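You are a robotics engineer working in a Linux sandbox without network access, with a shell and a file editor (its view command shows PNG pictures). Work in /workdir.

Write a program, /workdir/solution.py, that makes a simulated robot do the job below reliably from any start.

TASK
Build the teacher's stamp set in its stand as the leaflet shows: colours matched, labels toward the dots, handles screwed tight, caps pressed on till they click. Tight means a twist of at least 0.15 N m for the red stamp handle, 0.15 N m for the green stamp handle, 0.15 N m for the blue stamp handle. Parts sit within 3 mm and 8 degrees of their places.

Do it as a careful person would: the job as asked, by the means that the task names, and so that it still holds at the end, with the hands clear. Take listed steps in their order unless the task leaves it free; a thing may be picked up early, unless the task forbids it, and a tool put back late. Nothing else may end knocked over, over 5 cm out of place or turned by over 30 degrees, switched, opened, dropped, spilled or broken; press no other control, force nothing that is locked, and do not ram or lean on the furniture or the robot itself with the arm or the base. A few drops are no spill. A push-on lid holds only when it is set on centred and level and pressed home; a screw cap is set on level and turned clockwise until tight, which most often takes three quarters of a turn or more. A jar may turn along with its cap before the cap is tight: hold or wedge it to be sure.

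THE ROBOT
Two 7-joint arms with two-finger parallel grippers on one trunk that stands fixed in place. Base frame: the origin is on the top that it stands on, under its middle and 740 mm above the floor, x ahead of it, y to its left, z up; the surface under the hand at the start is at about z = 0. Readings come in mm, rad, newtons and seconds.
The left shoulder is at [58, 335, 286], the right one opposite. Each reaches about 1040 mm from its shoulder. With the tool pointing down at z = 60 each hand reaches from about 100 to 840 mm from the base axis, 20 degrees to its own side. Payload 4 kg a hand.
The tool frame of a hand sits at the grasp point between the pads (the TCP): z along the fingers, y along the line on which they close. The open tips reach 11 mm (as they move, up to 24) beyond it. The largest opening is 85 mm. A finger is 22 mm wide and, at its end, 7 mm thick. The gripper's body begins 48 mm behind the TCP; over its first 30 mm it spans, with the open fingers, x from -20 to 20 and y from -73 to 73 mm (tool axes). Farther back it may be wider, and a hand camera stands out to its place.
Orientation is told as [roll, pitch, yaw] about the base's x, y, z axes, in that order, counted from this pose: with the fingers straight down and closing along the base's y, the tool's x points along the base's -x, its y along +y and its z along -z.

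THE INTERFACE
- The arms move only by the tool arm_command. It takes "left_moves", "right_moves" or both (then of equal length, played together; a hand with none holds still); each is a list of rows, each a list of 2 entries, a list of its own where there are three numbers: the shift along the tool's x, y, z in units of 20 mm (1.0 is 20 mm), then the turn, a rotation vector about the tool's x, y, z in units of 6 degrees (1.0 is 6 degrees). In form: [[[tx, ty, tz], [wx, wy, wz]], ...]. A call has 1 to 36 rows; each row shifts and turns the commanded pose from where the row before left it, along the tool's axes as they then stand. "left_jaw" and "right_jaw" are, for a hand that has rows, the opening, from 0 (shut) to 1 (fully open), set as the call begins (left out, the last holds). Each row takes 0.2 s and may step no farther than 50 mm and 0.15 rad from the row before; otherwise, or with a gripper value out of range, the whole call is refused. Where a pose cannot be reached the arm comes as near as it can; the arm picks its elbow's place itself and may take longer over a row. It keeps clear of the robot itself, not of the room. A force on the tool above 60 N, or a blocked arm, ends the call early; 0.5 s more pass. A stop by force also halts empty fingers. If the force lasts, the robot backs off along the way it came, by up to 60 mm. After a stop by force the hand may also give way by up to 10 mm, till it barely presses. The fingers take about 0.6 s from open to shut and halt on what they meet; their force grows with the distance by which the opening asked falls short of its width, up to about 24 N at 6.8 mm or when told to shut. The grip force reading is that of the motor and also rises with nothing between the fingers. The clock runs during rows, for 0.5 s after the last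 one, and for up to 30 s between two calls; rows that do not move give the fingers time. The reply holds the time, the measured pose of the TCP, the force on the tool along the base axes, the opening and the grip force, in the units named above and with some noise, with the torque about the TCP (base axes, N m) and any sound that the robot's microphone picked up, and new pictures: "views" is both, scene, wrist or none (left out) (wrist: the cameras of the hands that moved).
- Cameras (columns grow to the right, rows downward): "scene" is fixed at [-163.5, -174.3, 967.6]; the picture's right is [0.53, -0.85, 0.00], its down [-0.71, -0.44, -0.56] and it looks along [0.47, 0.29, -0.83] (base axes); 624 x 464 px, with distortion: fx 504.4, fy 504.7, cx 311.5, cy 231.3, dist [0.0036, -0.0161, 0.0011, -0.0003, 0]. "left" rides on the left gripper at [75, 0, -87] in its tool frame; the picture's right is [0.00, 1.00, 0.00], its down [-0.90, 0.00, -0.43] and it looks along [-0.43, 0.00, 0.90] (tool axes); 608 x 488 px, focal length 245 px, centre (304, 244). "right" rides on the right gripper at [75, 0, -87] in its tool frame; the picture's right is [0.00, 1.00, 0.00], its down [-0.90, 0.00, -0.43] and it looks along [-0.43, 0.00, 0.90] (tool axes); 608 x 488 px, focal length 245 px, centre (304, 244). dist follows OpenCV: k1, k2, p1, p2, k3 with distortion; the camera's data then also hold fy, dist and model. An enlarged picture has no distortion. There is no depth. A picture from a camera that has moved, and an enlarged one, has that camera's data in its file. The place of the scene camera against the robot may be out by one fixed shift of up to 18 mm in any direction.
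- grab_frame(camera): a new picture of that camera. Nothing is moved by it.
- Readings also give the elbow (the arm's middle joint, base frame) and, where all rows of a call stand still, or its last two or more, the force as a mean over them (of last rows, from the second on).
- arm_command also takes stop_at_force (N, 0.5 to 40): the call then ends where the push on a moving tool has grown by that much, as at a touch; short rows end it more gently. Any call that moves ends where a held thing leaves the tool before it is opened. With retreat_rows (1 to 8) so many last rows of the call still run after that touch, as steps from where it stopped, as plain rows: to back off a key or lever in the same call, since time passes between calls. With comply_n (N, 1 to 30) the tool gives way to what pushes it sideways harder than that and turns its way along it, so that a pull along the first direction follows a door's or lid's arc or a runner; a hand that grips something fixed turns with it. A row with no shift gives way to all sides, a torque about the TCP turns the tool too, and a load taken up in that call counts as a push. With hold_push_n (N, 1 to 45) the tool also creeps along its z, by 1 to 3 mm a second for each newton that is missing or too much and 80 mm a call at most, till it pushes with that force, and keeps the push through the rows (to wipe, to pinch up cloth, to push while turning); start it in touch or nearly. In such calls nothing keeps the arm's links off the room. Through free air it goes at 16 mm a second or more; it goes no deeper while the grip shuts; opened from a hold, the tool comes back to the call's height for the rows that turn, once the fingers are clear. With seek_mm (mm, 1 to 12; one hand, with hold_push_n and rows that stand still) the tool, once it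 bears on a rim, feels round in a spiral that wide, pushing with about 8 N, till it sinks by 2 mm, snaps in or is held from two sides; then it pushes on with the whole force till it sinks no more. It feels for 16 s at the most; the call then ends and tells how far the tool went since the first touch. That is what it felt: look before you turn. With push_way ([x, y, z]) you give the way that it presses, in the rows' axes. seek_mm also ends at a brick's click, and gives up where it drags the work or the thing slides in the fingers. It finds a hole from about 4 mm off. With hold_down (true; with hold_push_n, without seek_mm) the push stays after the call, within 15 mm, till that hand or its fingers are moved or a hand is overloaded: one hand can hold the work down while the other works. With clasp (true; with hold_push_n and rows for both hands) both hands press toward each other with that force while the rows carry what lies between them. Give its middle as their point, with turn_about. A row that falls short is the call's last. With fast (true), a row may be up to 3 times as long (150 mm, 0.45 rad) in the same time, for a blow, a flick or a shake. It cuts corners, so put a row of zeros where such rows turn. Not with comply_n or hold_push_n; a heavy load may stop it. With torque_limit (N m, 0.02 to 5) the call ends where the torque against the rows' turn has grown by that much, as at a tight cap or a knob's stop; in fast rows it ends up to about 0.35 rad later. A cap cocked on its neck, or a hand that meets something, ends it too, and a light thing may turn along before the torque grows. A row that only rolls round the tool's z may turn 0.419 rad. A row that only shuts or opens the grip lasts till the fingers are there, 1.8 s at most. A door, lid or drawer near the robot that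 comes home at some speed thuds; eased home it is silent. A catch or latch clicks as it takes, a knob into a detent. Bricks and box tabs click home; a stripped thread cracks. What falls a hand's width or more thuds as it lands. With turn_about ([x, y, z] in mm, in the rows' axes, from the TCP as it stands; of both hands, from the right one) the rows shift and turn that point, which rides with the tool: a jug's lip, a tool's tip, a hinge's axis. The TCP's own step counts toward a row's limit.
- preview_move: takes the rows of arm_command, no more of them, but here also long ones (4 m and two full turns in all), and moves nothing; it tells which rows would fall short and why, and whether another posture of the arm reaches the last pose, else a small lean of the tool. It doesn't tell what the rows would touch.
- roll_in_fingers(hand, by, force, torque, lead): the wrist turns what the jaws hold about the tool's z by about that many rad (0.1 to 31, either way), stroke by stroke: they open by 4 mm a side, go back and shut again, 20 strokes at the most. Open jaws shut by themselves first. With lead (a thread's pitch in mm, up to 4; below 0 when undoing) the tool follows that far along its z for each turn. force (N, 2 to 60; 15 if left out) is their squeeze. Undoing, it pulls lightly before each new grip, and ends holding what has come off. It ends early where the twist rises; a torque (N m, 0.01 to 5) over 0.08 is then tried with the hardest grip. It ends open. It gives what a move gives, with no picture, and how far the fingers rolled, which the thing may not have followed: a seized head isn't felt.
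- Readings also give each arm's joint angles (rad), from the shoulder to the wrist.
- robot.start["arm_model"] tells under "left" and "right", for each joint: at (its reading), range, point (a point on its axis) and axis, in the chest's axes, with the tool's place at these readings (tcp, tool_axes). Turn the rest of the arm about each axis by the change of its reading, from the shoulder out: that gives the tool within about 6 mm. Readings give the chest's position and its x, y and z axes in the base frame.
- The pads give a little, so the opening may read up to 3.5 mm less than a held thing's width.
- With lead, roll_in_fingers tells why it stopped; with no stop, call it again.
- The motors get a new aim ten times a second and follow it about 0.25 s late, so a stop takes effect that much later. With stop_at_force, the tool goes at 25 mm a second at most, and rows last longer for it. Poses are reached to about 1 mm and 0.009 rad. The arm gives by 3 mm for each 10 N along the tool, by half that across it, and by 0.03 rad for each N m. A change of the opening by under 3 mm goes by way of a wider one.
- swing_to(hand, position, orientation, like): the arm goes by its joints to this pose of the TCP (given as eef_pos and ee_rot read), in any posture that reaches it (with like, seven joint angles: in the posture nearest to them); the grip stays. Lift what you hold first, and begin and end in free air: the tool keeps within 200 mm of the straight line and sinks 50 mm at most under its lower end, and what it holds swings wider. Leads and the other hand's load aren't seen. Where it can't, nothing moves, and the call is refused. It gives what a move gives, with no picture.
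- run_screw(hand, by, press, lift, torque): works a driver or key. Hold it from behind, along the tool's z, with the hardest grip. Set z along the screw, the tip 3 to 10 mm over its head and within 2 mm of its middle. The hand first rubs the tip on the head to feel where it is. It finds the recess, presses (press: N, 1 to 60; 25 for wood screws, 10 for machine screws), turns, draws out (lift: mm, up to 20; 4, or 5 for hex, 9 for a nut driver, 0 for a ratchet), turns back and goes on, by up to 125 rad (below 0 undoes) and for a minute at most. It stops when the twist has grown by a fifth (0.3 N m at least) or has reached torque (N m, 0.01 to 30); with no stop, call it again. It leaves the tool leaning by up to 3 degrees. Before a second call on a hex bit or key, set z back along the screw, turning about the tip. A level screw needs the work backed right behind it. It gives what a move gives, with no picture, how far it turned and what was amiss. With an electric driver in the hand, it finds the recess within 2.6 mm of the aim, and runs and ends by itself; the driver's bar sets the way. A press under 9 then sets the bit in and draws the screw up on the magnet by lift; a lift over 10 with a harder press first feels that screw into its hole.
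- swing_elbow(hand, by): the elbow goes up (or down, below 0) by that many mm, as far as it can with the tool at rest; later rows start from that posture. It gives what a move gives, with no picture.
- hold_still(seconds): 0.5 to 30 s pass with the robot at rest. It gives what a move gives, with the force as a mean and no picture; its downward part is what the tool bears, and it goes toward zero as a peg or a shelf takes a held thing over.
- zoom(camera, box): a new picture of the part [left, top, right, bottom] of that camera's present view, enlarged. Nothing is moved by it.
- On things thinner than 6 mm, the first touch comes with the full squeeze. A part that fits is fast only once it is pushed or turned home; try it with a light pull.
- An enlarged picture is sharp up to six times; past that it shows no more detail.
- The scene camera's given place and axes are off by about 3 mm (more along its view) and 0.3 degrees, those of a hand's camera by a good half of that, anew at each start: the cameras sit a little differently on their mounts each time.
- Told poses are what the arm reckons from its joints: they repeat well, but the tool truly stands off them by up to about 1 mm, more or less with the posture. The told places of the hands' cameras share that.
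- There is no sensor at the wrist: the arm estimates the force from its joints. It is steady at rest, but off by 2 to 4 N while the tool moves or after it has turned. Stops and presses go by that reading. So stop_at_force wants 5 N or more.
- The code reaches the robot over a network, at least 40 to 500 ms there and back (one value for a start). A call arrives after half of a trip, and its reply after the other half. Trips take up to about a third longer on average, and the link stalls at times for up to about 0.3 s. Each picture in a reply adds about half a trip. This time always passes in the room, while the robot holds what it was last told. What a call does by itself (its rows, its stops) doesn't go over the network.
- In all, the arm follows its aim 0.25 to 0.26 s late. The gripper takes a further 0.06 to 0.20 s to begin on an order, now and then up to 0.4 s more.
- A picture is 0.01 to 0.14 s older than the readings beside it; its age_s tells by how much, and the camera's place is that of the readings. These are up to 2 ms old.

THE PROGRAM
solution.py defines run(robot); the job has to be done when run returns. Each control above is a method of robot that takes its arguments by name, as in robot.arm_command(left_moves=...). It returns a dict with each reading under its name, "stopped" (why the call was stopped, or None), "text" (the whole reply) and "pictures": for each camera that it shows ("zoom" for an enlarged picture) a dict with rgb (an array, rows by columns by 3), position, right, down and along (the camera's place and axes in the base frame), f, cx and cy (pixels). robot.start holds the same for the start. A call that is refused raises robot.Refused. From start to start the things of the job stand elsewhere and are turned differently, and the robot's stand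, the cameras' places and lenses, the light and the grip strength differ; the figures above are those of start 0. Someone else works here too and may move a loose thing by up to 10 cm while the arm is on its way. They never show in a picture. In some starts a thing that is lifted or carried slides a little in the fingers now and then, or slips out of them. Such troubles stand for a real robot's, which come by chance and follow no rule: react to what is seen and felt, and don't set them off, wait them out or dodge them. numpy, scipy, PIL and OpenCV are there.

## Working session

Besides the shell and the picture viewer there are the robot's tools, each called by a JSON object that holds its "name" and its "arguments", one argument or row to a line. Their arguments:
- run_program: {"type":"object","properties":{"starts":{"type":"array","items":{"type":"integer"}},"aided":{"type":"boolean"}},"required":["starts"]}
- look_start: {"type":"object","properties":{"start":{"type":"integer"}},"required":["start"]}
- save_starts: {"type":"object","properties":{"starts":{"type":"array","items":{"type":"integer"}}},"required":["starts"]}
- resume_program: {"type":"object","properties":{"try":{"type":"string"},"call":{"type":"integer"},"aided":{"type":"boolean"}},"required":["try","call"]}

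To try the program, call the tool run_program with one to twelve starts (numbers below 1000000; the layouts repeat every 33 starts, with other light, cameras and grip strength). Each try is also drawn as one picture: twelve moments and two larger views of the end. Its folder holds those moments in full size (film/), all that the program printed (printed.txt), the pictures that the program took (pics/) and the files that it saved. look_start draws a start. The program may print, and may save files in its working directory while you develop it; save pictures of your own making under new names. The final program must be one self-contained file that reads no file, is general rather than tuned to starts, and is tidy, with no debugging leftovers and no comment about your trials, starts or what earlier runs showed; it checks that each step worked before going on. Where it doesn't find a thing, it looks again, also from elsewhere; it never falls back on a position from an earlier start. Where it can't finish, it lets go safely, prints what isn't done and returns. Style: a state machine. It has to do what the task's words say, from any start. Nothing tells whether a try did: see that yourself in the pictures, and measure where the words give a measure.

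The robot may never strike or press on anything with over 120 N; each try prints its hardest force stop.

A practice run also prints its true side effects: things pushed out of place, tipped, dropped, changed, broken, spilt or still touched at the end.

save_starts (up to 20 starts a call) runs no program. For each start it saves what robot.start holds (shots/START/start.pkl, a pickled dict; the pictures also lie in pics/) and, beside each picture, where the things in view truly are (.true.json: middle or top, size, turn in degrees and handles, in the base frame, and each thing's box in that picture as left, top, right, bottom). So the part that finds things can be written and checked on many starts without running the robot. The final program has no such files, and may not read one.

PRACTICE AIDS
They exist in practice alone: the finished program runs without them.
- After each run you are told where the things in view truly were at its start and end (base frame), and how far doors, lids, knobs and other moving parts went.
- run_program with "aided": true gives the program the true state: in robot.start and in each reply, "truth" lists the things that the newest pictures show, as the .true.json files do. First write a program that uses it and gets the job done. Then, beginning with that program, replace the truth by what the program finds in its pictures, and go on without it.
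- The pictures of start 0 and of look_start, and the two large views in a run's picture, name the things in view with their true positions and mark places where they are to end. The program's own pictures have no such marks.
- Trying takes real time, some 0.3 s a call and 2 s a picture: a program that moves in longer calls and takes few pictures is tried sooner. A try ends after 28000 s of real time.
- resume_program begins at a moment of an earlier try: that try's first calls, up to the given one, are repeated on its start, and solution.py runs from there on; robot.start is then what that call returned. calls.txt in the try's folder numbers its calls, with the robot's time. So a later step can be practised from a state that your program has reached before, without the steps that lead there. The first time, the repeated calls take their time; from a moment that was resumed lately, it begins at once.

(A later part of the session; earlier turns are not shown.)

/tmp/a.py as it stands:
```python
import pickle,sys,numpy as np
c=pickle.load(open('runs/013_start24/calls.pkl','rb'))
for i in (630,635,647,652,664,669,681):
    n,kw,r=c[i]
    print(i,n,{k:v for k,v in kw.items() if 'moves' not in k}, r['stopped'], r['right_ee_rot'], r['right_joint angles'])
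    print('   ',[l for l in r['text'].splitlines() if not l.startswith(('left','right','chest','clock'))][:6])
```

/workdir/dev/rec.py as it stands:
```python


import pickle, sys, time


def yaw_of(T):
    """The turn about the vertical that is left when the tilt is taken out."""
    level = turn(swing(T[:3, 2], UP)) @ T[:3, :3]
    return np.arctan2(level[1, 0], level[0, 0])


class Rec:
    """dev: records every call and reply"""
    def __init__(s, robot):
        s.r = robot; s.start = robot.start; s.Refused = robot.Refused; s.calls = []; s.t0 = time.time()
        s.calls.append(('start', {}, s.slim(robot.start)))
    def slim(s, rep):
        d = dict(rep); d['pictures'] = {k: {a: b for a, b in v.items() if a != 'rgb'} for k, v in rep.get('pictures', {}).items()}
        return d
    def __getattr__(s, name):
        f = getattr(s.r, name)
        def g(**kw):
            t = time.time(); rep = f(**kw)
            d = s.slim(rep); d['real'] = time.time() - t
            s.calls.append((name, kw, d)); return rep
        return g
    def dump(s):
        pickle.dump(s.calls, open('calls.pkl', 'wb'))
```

```bash
cd /workdir && ls && cat build.sh && cmp solution.py v/solution_v7.py && echo same_v7; diff <(cat src_v7/*.py) <(cat src/*.py); wc -l main.py solution.py; ls runs | tail -20
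```

```text
__pycache__
build.sh
cache.py
chk.py
dev
dv.py
ed.py
edg.py
ev.py
fe.py
hv.py
ik.py
ins.py
lfe.py
lfe2.py
lfp.py
lg.sh
main.py
maps.py
mkresume.py
mont.py
ol.py
pics
pm.py
pm2.py
replay.py
runs
shots
slides.py
snap.py
solution.py
src
src_v1
src_v2
src_v3
src_v4
src_v5
src_v6
src_v7
st.py
stands.py
start0
tch.py
tg.py
tr.py
tr2.py
v
xl.py
#!/bin/bash
cd /workdir
cat src/*.py > main.py
if [ "$1" = dev ]; then shift; cat main.py dev/rec.py $(for a in "$@"; do echo dev/$a.py; done) > solution.py; else cp main.py solution.py; fi
python3 -c "import ast;ast.parse(open('solution.py').read())"
same_v7
823a824,839
> def halves(patch, per_mm):
>     """A patch cut in two at its deepest notch, as where two parts touch; one without a notch stays whole."""
>     disc = cv2.getStructuringElement(cv2.MORPH_ELLIPSE, (int(8 * per_mm) | 1,) * 2)
>     closed = cv2.morphologyEx(patch.astype(np.uint8), cv2.MORPH_CLOSE, disc)
>     border = max(cv2.findContours(closed, cv2.RETR_EXTERNAL, cv2.CHAIN_APPROX_NONE)[0], key=len)[:, 0]
>     hull = cv2.convexHull(border)
>     depths = np.array([cv2.pointPolygonTest(hull, spot, True) for spot in border.tolist()])
>     if depths.max() < 4.0 * per_mm:
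>         return [patch]
>     border, depths = (np.roll(values, -depths.argmax(), axis=0) for values in (border, depths))
>     far = np.arange(len(border) // 5, 4 * len(border) // 5)
>     end = far[(np.linalg.norm(border[far] - border[0], axis=1) - depths[far]).argmin()]
>     side = cv2.fillPoly(np.zeros_like(closed), [border[:end + 1]], 1) > 0
>     return [patch & side, patch & ~side]
> 
> 
833c849
< def matched_patches(views, colour, known):
---
> def matched_patches(views, colour, known, halved):
836c852
<     Some known solids are left out.
---
>     Some known solids are left out, and the patches may be halved first.
842,843c858,860
<         found.append([Outline(view, patch, cut)
<                       for patch in patches(view.masks[colour] & ~cut, 25 * per_mm ** 2, 3 * per_mm)])
---
>         found.append([Outline(view, piece, cut | (patch & ~piece))
>                       for patch in patches(view.masks[colour] & ~cut, 25 * per_mm ** 2, 3 * per_mm)
>                       for piece in (halves(patch, per_mm) if halved else [patch])])
1195c1212
<     def sightings(self, views, colour, sign, up):
---
>     def sightings(self, views, colour, sign, up, halved):
1197c1214
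<         for point, outlines in matched_patches(views, sign, self.built(colour)):
---
>         for point, outlines in matched_patches(views, sign, self.built(colour), halved):
1204c1221
<                     if share > (0.75 if afloat else 0.58):
---
>                     if share > (0.75 if afloat or halved else 0.58):
1209,1210c1226,1227
<         for sign in self.signs[part.colour]:
<             found = [sighting for sighting in self.sightings(views, part.colour, sign, up) if sighting.part == part]
---
>         for halved, sign in itertools.product((False, True), self.signs[part.colour]):
>             found = [each for each in self.sightings(views, part.colour, sign, up, halved) if each.part == part]
  2214 main.py
  2197 solution.py
  4411 total
024_start221
024_start227
024_start228
024_start229
025_start146
025_start159
025_start199
025_start214
026_start121071
026_start290091
026_start33227
026_start412754
026_start518685
026_start542356
026_start632147
026_start714960
026_start778609
026_start796310
026_start898981
026_start900843
```

```bash
cd /workdir && sed -n 1,560p main.py
```

```text
"""Builds the teacher's stamp set in its stand: dies, mounts, handles, caps, ink pad.

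Lengths are in mm and angles in rad. A pose is a 4 x 4 matrix in the base frame, unless its name says otherwise.
"""
import contextlib
import heapq
import itertools
from collections import Counter
from dataclasses import dataclass, field
from functools import cached_property

import cv2
import numpy as np
from scipy import ndimage
from scipy.optimize import differential_evolution
from scipy.spatial import cKDTree
from scipy.spatial.transform import Rotation

UP = np.array([0.0, 0.0, 1.0])
TOOL_DOWN = np.diag([-1.0, 1.0, -1.0])


# ---------------------------------------------------------------------------------------------------- geometry

def turn(vector):
    """Rotation matrix of a rotation vector."""
    return Rotation.from_rotvec(vector).as_matrix()


def turn_vector(matrix):
    return Rotation.from_matrix(matrix).as_rotvec()


def yawed(angle):
    return turn([0.0, 0.0, angle])


def pose(position=(0.0, 0.0, 0.0), rotation=None):
    out = np.eye(4)
    out[:3, 3] = position
    if rotation is not None:
        out[:3, :3] = rotation
    return out


def inverse(T):
    return pose(-T[:3, :3].T @ T[:3, 3], T[:3, :3].T)


def apply(T, points):
    return np.asarray(points, float) @ T[:3, :3].T + T[:3, 3]


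def shifted(T, by):
    return pose(T[:3, 3] + by, T[:3, :3])


def backed(T, by):
    return T @ pose([0.0, 0.0, -by])


def unit(vector):
    return vector / max(np.linalg.norm(vector), 1e-9)


def wrapped(angle):
    return (angle + np.pi) % (2 * np.pi) - np.pi


def swing(start, end):
    """The shortest rotation vector that takes one direction to another."""
    axis = np.cross(start, end)
    if np.linalg.norm(axis) < 1e-6:
        axis = np.cross(start, [0.6, 0.8, 0.1])
    return unit(axis) * np.arccos(np.clip(np.dot(start, end), -1.0, 1.0))


def tilt_of(T):
    return np.arccos(np.clip(T[2, 2], -1.0, 1.0))


def gap(A, B):
    """Distance and angle between two poses."""
    return np.linalg.norm(A[:3, 3] - B[:3, 3]), np.linalg.norm(turn_vector(A[:3, :3].T @ B[:3, :3]))


def between(A, B, share):
    spin = turn_vector(A[:3, :3].T @ B[:3, :3])
    return pose(A[:3, 3] + share * (B[:3, 3] - A[:3, 3]), A[:3, :3] @ turn(share * spin))


def lattice(low, high, pitch):
    return np.array(list(itertools.product(*[np.linspace(a, b, 1 + int(np.ceil((b - a) / pitch)))
                                             for a, b in zip(low, high)])))


# ------------------------------------------------------------------------------------------ the shape of a hand

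FULL_OPENING = 85.0


def tip_reach(opening):
    """How far the finger tips stand beyond the TCP."""
    return np.sqrt(57.5 ** 2 - (opening / 2 - 5.5) ** 2) - 33.0


def corners(low, high):
    return np.array(list(itertools.product(*zip(low, high))), float)


def finger_boxes(opening):
    """Pads, their supports and knuckles, and the palm, as opposite corners in the tool frame."""
    inner, tip = opening / 2, tip_reach(opening)
    left = [((-11, inner, tip - 38), (11, inner + 7.5, tip)),
            ((-8, inner, tip - 44), (8, inner + 14, tip - 6)),
            ((-16, inner, tip - 60), (16, inner + 32, tip - 40)),
            ((-19, 10, -95), (19, max(inner, 25.0) + 22, tip - 56))]
    right = [((low[0], -high[1], low[2]), (high[0], -low[1], high[2])) for low, high in left]
    return left + right + [((-20, -42, -95), (20, 42, -46))]


BODY_BOXES = [((-15, -70, -97), (15, 70, -76)), ((-36, -36, -150), (36, 36, -95)), ((30, -14, -120), (100, 14, -81)),
              ((-56, -16, -123), (-30, 16, -87)), ((30, -48, -172), (73, 48, -133))]
LINK_RADIUS = 47.0

# -------------------------------------------------------------------------------------------------------- arms

STILL_ROW = [[0.0, 0.0, 0.0], [0.0, 0.0, 0.0]]
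MAX_ROWS = 36


def row_between(A, B):
    step = inverse(A) @ B
    return [(step[:3, 3] / 20.0).tolist(), (np.degrees(turn_vector(step[:3, :3])) / 6.0).tolist()]


def subdivided(start, path, step=45.0, angle=0.14):
    """The poses of a path, with more put in so that no step is too long for a row."""
    out = []
    for goal in path:
        distance, spin = gap(start, goal)
        count = int(max(1, np.ceil(distance / step), np.ceil(spin / angle)))
        out += [between(start, goal, (k + 1) / count) for k in range(count)]
        start = goal
    return out


class Chain:
    """The joints of an arm. The robot turns them as little as it can, so the elbow's way can be foreseen."""

    def __init__(self, model, chest):
        self.readings = np.array(model["at"])
        self.points, self.axes = apply(chest, model["point"]), model["axis"] @ chest[:3, :3].T
        self.tool = chest @ pose(model["tcp"], np.array(model["tool_axes"]).T)

    def at(self, joints):
        """The tool's pose, and a point and the axis of each joint."""
        T, points, axes = np.eye(4), [], []
        for point, axis, rotation in zip(self.points, self.axes, turn(self.axes * (joints - self.readings)[:, None])):
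            points.append(apply(T, point))
            axes.append(T[:3, :3] @ axis)
            T = T @ pose(point - rotation @ point, rotation)
        return T @ self.tool, np.array(points), np.array(axes)

    def elbows(self, joints, path):
        for goal in path:
            for _ in range(3):
                T, points, axes = self.at(joints)
                slopes = np.vstack([np.cross(axes, T[:3, 3] - points).T / 1000.0, axes.T])
                miss = np.append((goal[:3, 3] - T[:3, 3]) / 1000.0, turn_vector(goal[:3, :3] @ T[:3, :3].T))
                joints = joints + np.linalg.lstsq(slopes, miss, rcond=0.01)[0]
            yield points[3]


class Arm:
    """One arm with its gripper and camera: readings, moves in absolute poses, and a rough model of its reach."""

    def __init__(self, robot, side):
        self.robot, self.side = robot, side
        start = robot.start
        self.chain = Chain(start["arm_model"][side], pose(start["chest position"], np.array(start["chest axes"]).T))
        points, axes, tool = self.chain.points, self.chain.axes, self.chain.tool
        self.shoulder = np.array([points[0][0], points[0][1], points[1][2]])
        self.upper_length = np.linalg.norm(points[3] - points[1])
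        self.fore_length = np.linalg.norm(points[5] - points[3])
        self.hand_length = np.linalg.norm(tool[:3, 3] - points[5])
        self.turn_sign, self.roll_sign = np.sign(axes[0, 2]), -np.sign(axes[6] @ tool[:3, 2])
        self.inward = -np.sign(self.shoulder[1])
        self.heard = []
        self.read(start)
        self.aim = self.pose
        self.camera = Camera(start["pictures"][side], self.pose)

    def read(self, reply):
        side = self.side
        self.pose = pose(reply[side + "_eef_pos"],
                         Rotation.from_euler("xyz", reply[side + "_ee_rot"]).as_matrix() @ TOOL_DOWN)
        self.opening = reply[side + "_opening"]
        self.joints, self.elbow = np.array(reply[side + "_joint angles"]), np.array(reply[side + "_elbow"])
        self.stopped = reply["stopped"] or ""
        self.heard += [line for line in reply["text"].splitlines() if line.startswith("heard")]

    @property
    def wound(self):
        """How far the upper arm or the forearm is twisted from its usual posture."""
        return max(abs(self.joints[2]), abs(self.joints[4]) - 0.6)

    def heard_click(self):
        return any("snap" in sound or "click" in sound for sound in self.heard)

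    def move(self, path=(), opening=None, still=0, step=45.0, **options):
        """Follows poses by straight lines. True if the tool got there and the call was not stopped."""
        poses = subdivided(self.aim, path, step) + [None] * still
        while poses:
            batch, poses = poses[:MAX_ROWS], poses[MAX_ROWS:]
            rows = []
            for goal in batch:
                rows.append(STILL_ROW if goal is None else row_between(self.aim, goal))
                self.aim = self.aim if goal is None else goal
            arguments = dict(options, **{self.side + "_moves": rows})
            if opening is not None:
                arguments[self.side + "_jaw"] = float(np.clip(opening / FULL_OPENING, 0.0, 1.0))
            self.read(self.robot.arm_command(**arguments))
            distance, spin = gap(self.aim, self.pose)
            if self.stopped or distance > 1.8 or spin > 0.015:
                self.aim = self.pose
            if self.stopped or distance > 6.0 or spin > 0.04:
                return False
        return True

    def set_fingers(self, opening):
        if abs(self.opening - opening) > 1.0:
            self.move(opening=opening, still=4)

    def roll(self, by, **options):
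        """Turns what the fingers hold, stroke by stroke. Gives the angle that they rolled."""
        reply = self.robot.roll_in_fingers(hand=self.side, by=by, **options)
        self.read(reply)
        self.aim = self.pose
        return reply["fingers rolled"]

    def raise_elbow(self):
        rise = self.elbow_of(self.pose)[2] - self.elbow[2]
        if rise > 3.0:
            self.read(self.robot.swing_elbow(hand=self.side, by=float(rise + 5.0)))
            self.aim = self.pose

    def unwind(self, T):
        """Swings the joints into their usual posture for a pose of the tool."""
        first, last = self.turn_sign * self.heading(T), self.roll_sign * self.split(T)[1]
        angles = Rotation.from_matrix(T[:3, :3] @ TOOL_DOWN).as_euler("xyz")
        with contextlib.suppress(self.robot.Refused):
            self.read(self.robot.swing_to(hand=self.side, position=T[:3, 3].tolist(), orientation=angles.tolist(),
                                          like=[float(first), 0.3, 0.0, 1.5, 0.0, 1.4, float(last)]))
        self.aim = self.pose

    def in_reach(self, path):
        """Asks the robot whether it can follow the poses from where it stands."""
        poses = [self.aim] + path[::-1][::1 + len(path) // MAX_ROWS][::-1]
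        rows = [row_between(A, B) for A, B in zip(poses, poses[1:])]
        try:
            return "fall short" not in self.robot.preview_move(**{self.side + "_moves": rows})["text"]
        except self.robot.Refused:
            return False

    def wrist_of(self, T):
        return T[:3, 3] - self.hand_length * T[:3, 2]

    def heading(self, T):
        wrist = self.wrist_of(T) - self.shoulder
        return np.arctan2(wrist[1], wrist[0])

    def split(self, T):
        """A tool orientation as lean and twist; at twist 0 the camera stands away from the shoulder."""
        lean = swing(-UP, T[:3, 2])
        level = turn(-lean) @ T[:3, :3]
        return lean, wrapped(np.arctan2(level[1, 0], level[0, 0]) - self.heading(T))

    def joined(self, position, lean, twist):
        T = pose(position, turn(lean) @ TOOL_DOWN)
        return pose(position, turn(lean) @ yawed(self.heading(T) + np.pi + twist) @ TOOL_DOWN)

    def elbow_of(self, T):
        line = self.wrist_of(T) - self.shoulder
        span = np.linalg.norm(line)
        along = (span ** 2 + self.upper_length ** 2 - self.fore_length ** 2) / (2 * span)
        line = line / span
        return (self.shoulder + along * line
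                + np.sqrt(max(self.upper_length ** 2 - along ** 2, 0.0)) * unit(UP - line[2] * line))

    def strain(self, T):
        """0 for an easy pose, growing toward the joints' ends; infinite beyond them."""
        wrist = self.wrist_of(T)
        span = np.linalg.norm(wrist - self.shoulder)
        longest = self.upper_length + self.fore_length
        bend = np.arccos(np.clip(np.dot(unit(wrist - self.elbow_of(T)), T[:3, 2]), -1.0, 1.0))
        twist = abs(self.split(T)[1])
        if not 0.345 * longest < span < 0.985 * longest or bend > 1.95 or twist > 2.65:
            return np.inf
        return (max(0.0, 0.43 - span / longest) * 12 + max(0.0, span / longest - 0.92) * 15
                + max(0.0, bend - 1.6, 0.5 - bend) * 2 + max(0.0, twist - 1.8))

    def strain_above(self, point):
        return self.strain(self.joined(point + 30.0 * UP, np.zeros(3), 0.0))

    def station(self, bearing, radius, height, twist, lean=0.0):
        """A pose that may lean outward, at a bearing from the shoulder that counts from ahead toward the other arm."""
        way = np.array([np.cos(bearing), self.inward * np.sin(bearing), 0.0])
        position = self.shoulder * [1, 1, 0] + radius * way + height * UP
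        return self.joined(position, lean * np.cross(way, UP), self.inward * twist)

    def present_twist(self):
        """The twist, on the side of the last joint's dead zone where the arm really is."""
        twist = self.split(self.aim)[1]
        if abs(twist) > 2.4 and twist * self.roll_sign * self.joints[6] < -4.0:
            twist -= 2 * np.pi * np.sign(twist)
        return twist

    def sweep(self, start, goal, bow):
        """Poses on a bowed way to a goal that keep the wrist off the shoulder and out of the last joint's dead zone."""
        lean_a, twist_a = self.split(start)[0], self.present_twist()
        lean_b, twist_b = self.split(goal)
        a, b = start[:3, 3], goal[:3, 3]
        spin = abs(twist_b - twist_a + wrapped(self.heading(goal) - self.heading(start)))
        count = int(np.ceil(max((np.linalg.norm(b - a) + 2 * np.linalg.norm(bow)) / 40.0,
                                np.hypot(spin, np.linalg.norm(lean_b - lean_a)) / 0.13, 1.0)))
        nearest = min([300.0] + [np.linalg.norm((self.wrist_of(T) - self.shoulder)[:2]) for T in (start, goal)])
        poses = []
        for step in np.linspace(0.0, 1.0, count + 1)[1:-1]:
            share = (1 - np.cos(np.pi * step)) / 2 if np.any(bow) else step
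            position = a + share * (b - a) + np.sin(np.pi * step) * bow
            lean = lean_a + share * (lean_b - lean_a)
            out = (position + self.hand_length * turn(lean) @ UP - self.shoulder) * [1.0, 1.0, 0.0]
            position = position + unit(out) * max(0.0, nearest - np.linalg.norm(out))
            poses.append(self.joined(position, lean, twist_a + share * (twist_b - twist_a)))
        return poses + [goal]

    def look(self, at=None, reach=0.0):
        """A picture: the whole one, or one enlarged to show so many mm around a point."""
        if at is None:
            return View(self.robot.grab_frame(camera=self.side)["pictures"][self.side], self.camera, self.opening)
        camera = self.camera
        local = apply(inverse(self.pose @ camera.mount), at)
        half = camera.size / 2 * np.clip(2 * camera.f * reach / local[2] / camera.size[1], 1 / 5.9, 0.99)
        middle = np.clip(camera.size / 2 + camera.f * local[:2] / local[2], half, camera.size - half)
        box = [int(round(value)) for value in (*(middle - half), *(middle + half))]
        return View(self.robot.zoom(camera=self.side, box=box)["pictures"]["zoom"], camera, self.opening)


# ---------------------------------------------------------------------------------------------------- pictures

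TABLE_TINT = np.array([0.95, 1.0, 0.87])
HUES = {"red": (-14, 11), "green": (100, 155), "blue": (208, 246), "purple": (254, 300), "wood": (13, 31)}


def camera_pose(picture):
    axes = np.stack([picture["right"], picture["down"], picture["along"]], axis=1)
    return pose(picture["position"], Rotation.from_matrix(axes).as_matrix())


def table_colour(rgb):
    """The colour of the table top: the greenest broad surface in the part of a picture above the fingers."""
    small = cv2.resize(rgb[:int(0.57 * len(rgb))].astype(np.float32), None, fx=0.25, fy=0.25,
                       interpolation=cv2.INTER_AREA).reshape(-1, 3) + 2.0
    small = small[small.mean(axis=1) > 0.5 * np.median(small.mean(axis=1))]
    greenness = np.log(small) @ [-0.6, 1.0, -0.4]
    low, high = np.percentile(greenness, [80, 92])
    return np.median(small[(greenness >= low) & (greenness <= high)], axis=0)


class Camera:
    """What is known about a hand's camera: its place on the tool, the error of that place, its white balance."""

    def __init__(self, picture, tool):
        self.mount = inverse(tool) @ camera_pose(picture)
        self.fix = np.eye(4)
        self.f, self.size = picture["f"], np.array(picture["rgb"].shape[1::-1])
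        self.tables = [table_colour(picture["rgb"])]

    def balance(self):
        return (TABLE_TINT / np.median(self.tables, axis=0)).astype(np.float32)


class View:
    """One picture of a hand's camera, whole or enlarged."""

    def __init__(self, picture, camera, opening):
        self.camera, self.opening = camera, opening
        self.rgb, self.told = picture["rgb"], camera_pose(picture)
        self.f, self.centre = picture["f"], np.array([picture["cx"], picture["cy"]]) - 0.5
        self.size = np.array(self.rgb.shape[1::-1])

    @property
    def pose(self):
        return self.told @ self.camera.fix

    @property
    def tool(self):
        return self.told @ inverse(self.camera.mount)

    def pixels(self, local):
        return self.centre + self.f * local[..., :2] / np.maximum(local[..., 2:], 1.0)

    def project(self, points):
        return self.pixels(apply(inverse(self.pose), points))

    def rays(self, pixels):
        flat = (np.asarray(pixels, float) - self.centre) / self.f
        return np.concatenate([flat, np.ones_like(flat[..., :1])], axis=-1) @ self.pose[:3, :3].T

    def on_level(self, pixels, height):
        """Where the pixels' rays meet a level plane."""
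        rays, eye = self.rays(pixels), self.pose[:3, 3]
        return eye + rays * ((height - eye[2]) / np.minimum(rays[..., 2], -0.05))[..., None]

    def level_homography(self, height):
        """Takes (x, y, 1) on a level plane to pixels."""
        T = inverse(self.pose)
        lens = np.array([[self.f, 0, self.centre[0]], [0, self.f, self.centre[1]], [0, 0, 1]])
        return lens @ np.column_stack([T[:3, 0], T[:3, 1], height * T[:3, 2] + T[:3, 3]])

    def lookup(self, image, pixels, outside):
        column, row = np.moveaxis(np.round(pixels).astype(int), -1, 0)
        inside = (column >= 0) & (column < self.size[0]) & (row >= 0) & (row < self.size[1])
        return np.where(inside, image[row * inside, column * inside], outside)

    def drawn(self, solids, grow=0):
        """A mask of convex solids, each given by points in the base frame."""
        mask = np.zeros(self.rgb.shape[:2], np.uint8)
        for points in solids:
            outline = cv2.convexHull(np.clip(self.project(points), -9000, 9000).astype(np.int32))
            cv2.fillConvexPoly(mask, outline, 1)
            if grow:
                cv2.polylines(mask, [outline], True, 1, 2 * int(grow) + 1)
        return mask > 0

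    @cached_property
    def fingers(self):
        boxes = [corners(np.subtract(low, 1.5), np.add(high, 1.5)) for low, high in finger_boxes(self.opening)]
        return self.drawn([apply(self.tool, box) for box in boxes], 2)

    @cached_property
    def colours(self):
        """The picture with the table as a known tint at brightness 1."""
        return (cv2.GaussianBlur(self.rgb.astype(np.float32), (0, 0), 0.7) + 2.0) * self.camera.balance()

    @cached_property
    def masks(self):
        hue, strength, value = np.moveaxis(cv2.cvtColor(self.colours, cv2.COLOR_RGB2HSV), -1, 0)
        hue = (hue + 30) % 360 - 30
        lit = value * strength > 0.07
        masks = {}
        for name, (low, high) in HUES.items():
            masks["faint " + name] = (hue > low) & (hue < high) & (strength > 0.2) & lit
            masks[name] = masks["faint " + name] & (strength > 0.3)
        smooth = np.log(cv2.GaussianBlur(self.colours, (0, 0), 1.5) / TABLE_TINT.astype(np.float32))
        reddish, bluish = smooth[..., 0] - smooth[..., 1], smooth[..., 2] - smooth[..., 1]
        masks["table"] = (np.abs(reddish) < 0.035) & (np.abs(bluish) < 0.055) & (value > 0.3)
        masks["dark"] = (value < 0.2) | ((value < 0.65) & (bluish > 0.09)) | masks["purple"]
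        masks["faint dark"] = masks["dark"]
        return masks


# ------------------------------------------------------------------------------------------------ heights by stereo

def fine_detail(view):
    """The picture's fine structure, free of exposure."""
    level = np.log(cv2.GaussianBlur(view.rgb.astype(np.float32), (0, 0), 0.8) + 12.0)
    return level - cv2.GaussianBlur(level, (0, 0), 3.0)


def edge_points(views, top):
    """Sweeps level planes through pictures taken side by side. Gives the first picture's edges as pixels and points."""
    first, others = views[0], views[1:]
    eye = first.pose[2, 3]
    base = max(np.linalg.norm(view.pose[:3, 3] - first.pose[:3, 3]) for view in others)
    nearness = np.arange(1.0 / (eye + 25.0) - 12.0 / (first.f * base), 1.0 / (eye - top), 0.8 / (first.f * base))
    details = [fine_detail(view) for view in views]
    slope = np.hypot(cv2.Sobel(details[0], cv2.CV_32F, 1, 0), cv2.Sobel(details[0], cv2.CV_32F, 0, 1)).max(axis=2)
    rows, columns = np.nonzero((slope > max(0.16, 3.0 * np.median(slope))) & ~first.fingers)
    size = tuple(first.size)
    costs = np.zeros((len(nearness), len(rows)), np.float32)
    for view, detail in zip(others, details[1:]):
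        detail = np.where(view.fingers[..., None], np.float32(0.0), detail)
        for k, height in enumerate(eye - 1.0 / nearness):
            warp = view.level_homography(height) @ np.linalg.inv(first.level_homography(height))
            moved = cv2.warpPerspective(detail, warp, size, flags=cv2.INTER_LINEAR | cv2.WARP_INVERSE_MAP)
            miss = cv2.transform(cv2.absdiff(moved, details[0]), np.ones((1, 3)))
            costs[k] += cv2.blur(miss, (7, 7))[rows, columns]
    index = np.arange(len(rows))
    best = np.clip(costs.argmin(axis=0), 1, len(nearness) - 2)
    before, least, after = (costs[best + k, index] for k in (-1, 0, 1))
    for k in range(-4, 5):
        costs[np.clip(best + k, 0, len(nearness) - 1), index] = np.inf
    energy = len(others) * cv2.blur(np.abs(details[0]).sum(axis=2), (7, 7))[rows, columns]
    sure = (least < 0.7 * costs.min(axis=0)) & (least < 0.6 * energy) & (least <= np.minimum(before, after))
    between_planes = best + 0.5 * (before - after) / np.maximum(np.maximum(before, after) - least, 1e-6)
    pixels = np.column_stack([columns, rows])[sure]
    heights = eye - 1.0 / np.interp(between_planes[sure], np.arange(len(nearness)), nearness)
    points = first.on_level(pixels, heights)
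    reach = 12.0 * eye / first.f
    company = cKDTree(points).query_ball_point(points, reach / 2, return_length=True)
    return pixels[company >= 8], points[company >= 8]


# ------------------------------------------------------------------------------------------ fitting shapes to edges

def solve(residuals, spread, scale, rounds=8, start=None):
    """Robust least squares. Each unknown is expected within its spread of 0, each residual within the scale.

    Neighbouring residuals share their errors, so all together weigh no more than a few dozen.
    """
    spread = np.asarray(spread, float)
    x = np.zeros(len(spread)) if start is None else start / spread
    for _ in range(rounds):
        miss = residuals(x * spread) / scale
        slopes = np.column_stack([(residuals((x + 1e-3 * unit_step) * spread) / scale - miss) / 1e-3
                                  for unit_step in np.eye(len(x))])
        weighted = slopes.T / (1.0 + (miss / 2.0) ** 2) * min(1.0, 60.0 / max(len(miss), 1))
        step = np.linalg.solve(weighted @ slopes + np.eye(len(x)), weighted @ miss + x)
        x = x - step
        if np.abs(slopes @ step).max(initial=0.0) < 0.05:
            break
    return x * spread


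def nudged(T, x, middle=np.zeros(3), axes=np.eye(3)):
    """A pose shifted along some axes, and turned about them at a point of its own frame."""
    rotation = turn(axes @ x[3:6]) @ T[:3, :3]
    return pose(apply(T, middle) + axes @ x[:3] - rotation @ middle, rotation)


def normals(steps):
    """Unit vectors at right angles to steps in a picture."""
    return steps @ [[0.0, -1.0], [1.0, 0.0]] / np.maximum(np.linalg.norm(steps, axis=1, keepdims=True), 1e-9)


def summit(curves, near):
    """Where each curve peaks next to an index, between its samples, and how high; the height is 0 where it doesn't."""
    index = np.arange(len(curves))
    peak = near - 1 + curves[index[:, None], near[:, None] + [-1, 0, 1]].argmax(axis=1)
    before, top, after = (curves[index, peak + k] for k in (-1, 0, 1))
    exact = peak + 0.5 * (after - before) / np.maximum(2 * top - before - after, 1e-6)
    return exact, np.where((top >= before) & (top >= after), top, 0.0)


class Crossings:
    """Short lines of pixels across a shape's edges, and where on them the edges were found."""

    def __init__(self, view, T, spots, outs, width, hidden):
        self.view = view
        per_mm = view.f / max(apply(inverse(view.pose) @ T, spots)[:, 2].mean(), 50.0)
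        half = int(width * per_mm) + 3
        self.offsets = np.arange(-half, half + 1)
        self.nearness = np.exp(-0.5 * (self.offsets / (1.2 * width * per_mm)) ** 2)
        lines = view.project(apply(T, spots))[:, None] + self.offsets[:, None] * outs[:, None]
        self.free = ~view.lookup(hidden, lines, True).any(axis=1)
        self.due = ~view.lookup(view.fingers, lines, False).any(axis=1)
        self.colours = cv2.remap(view.colours, lines.astype(np.float32), None, cv2.INTER_CUBIC)
        self.spots, self.lines, self.outs, self.per_mm = spots, lines, outs, per_mm
```

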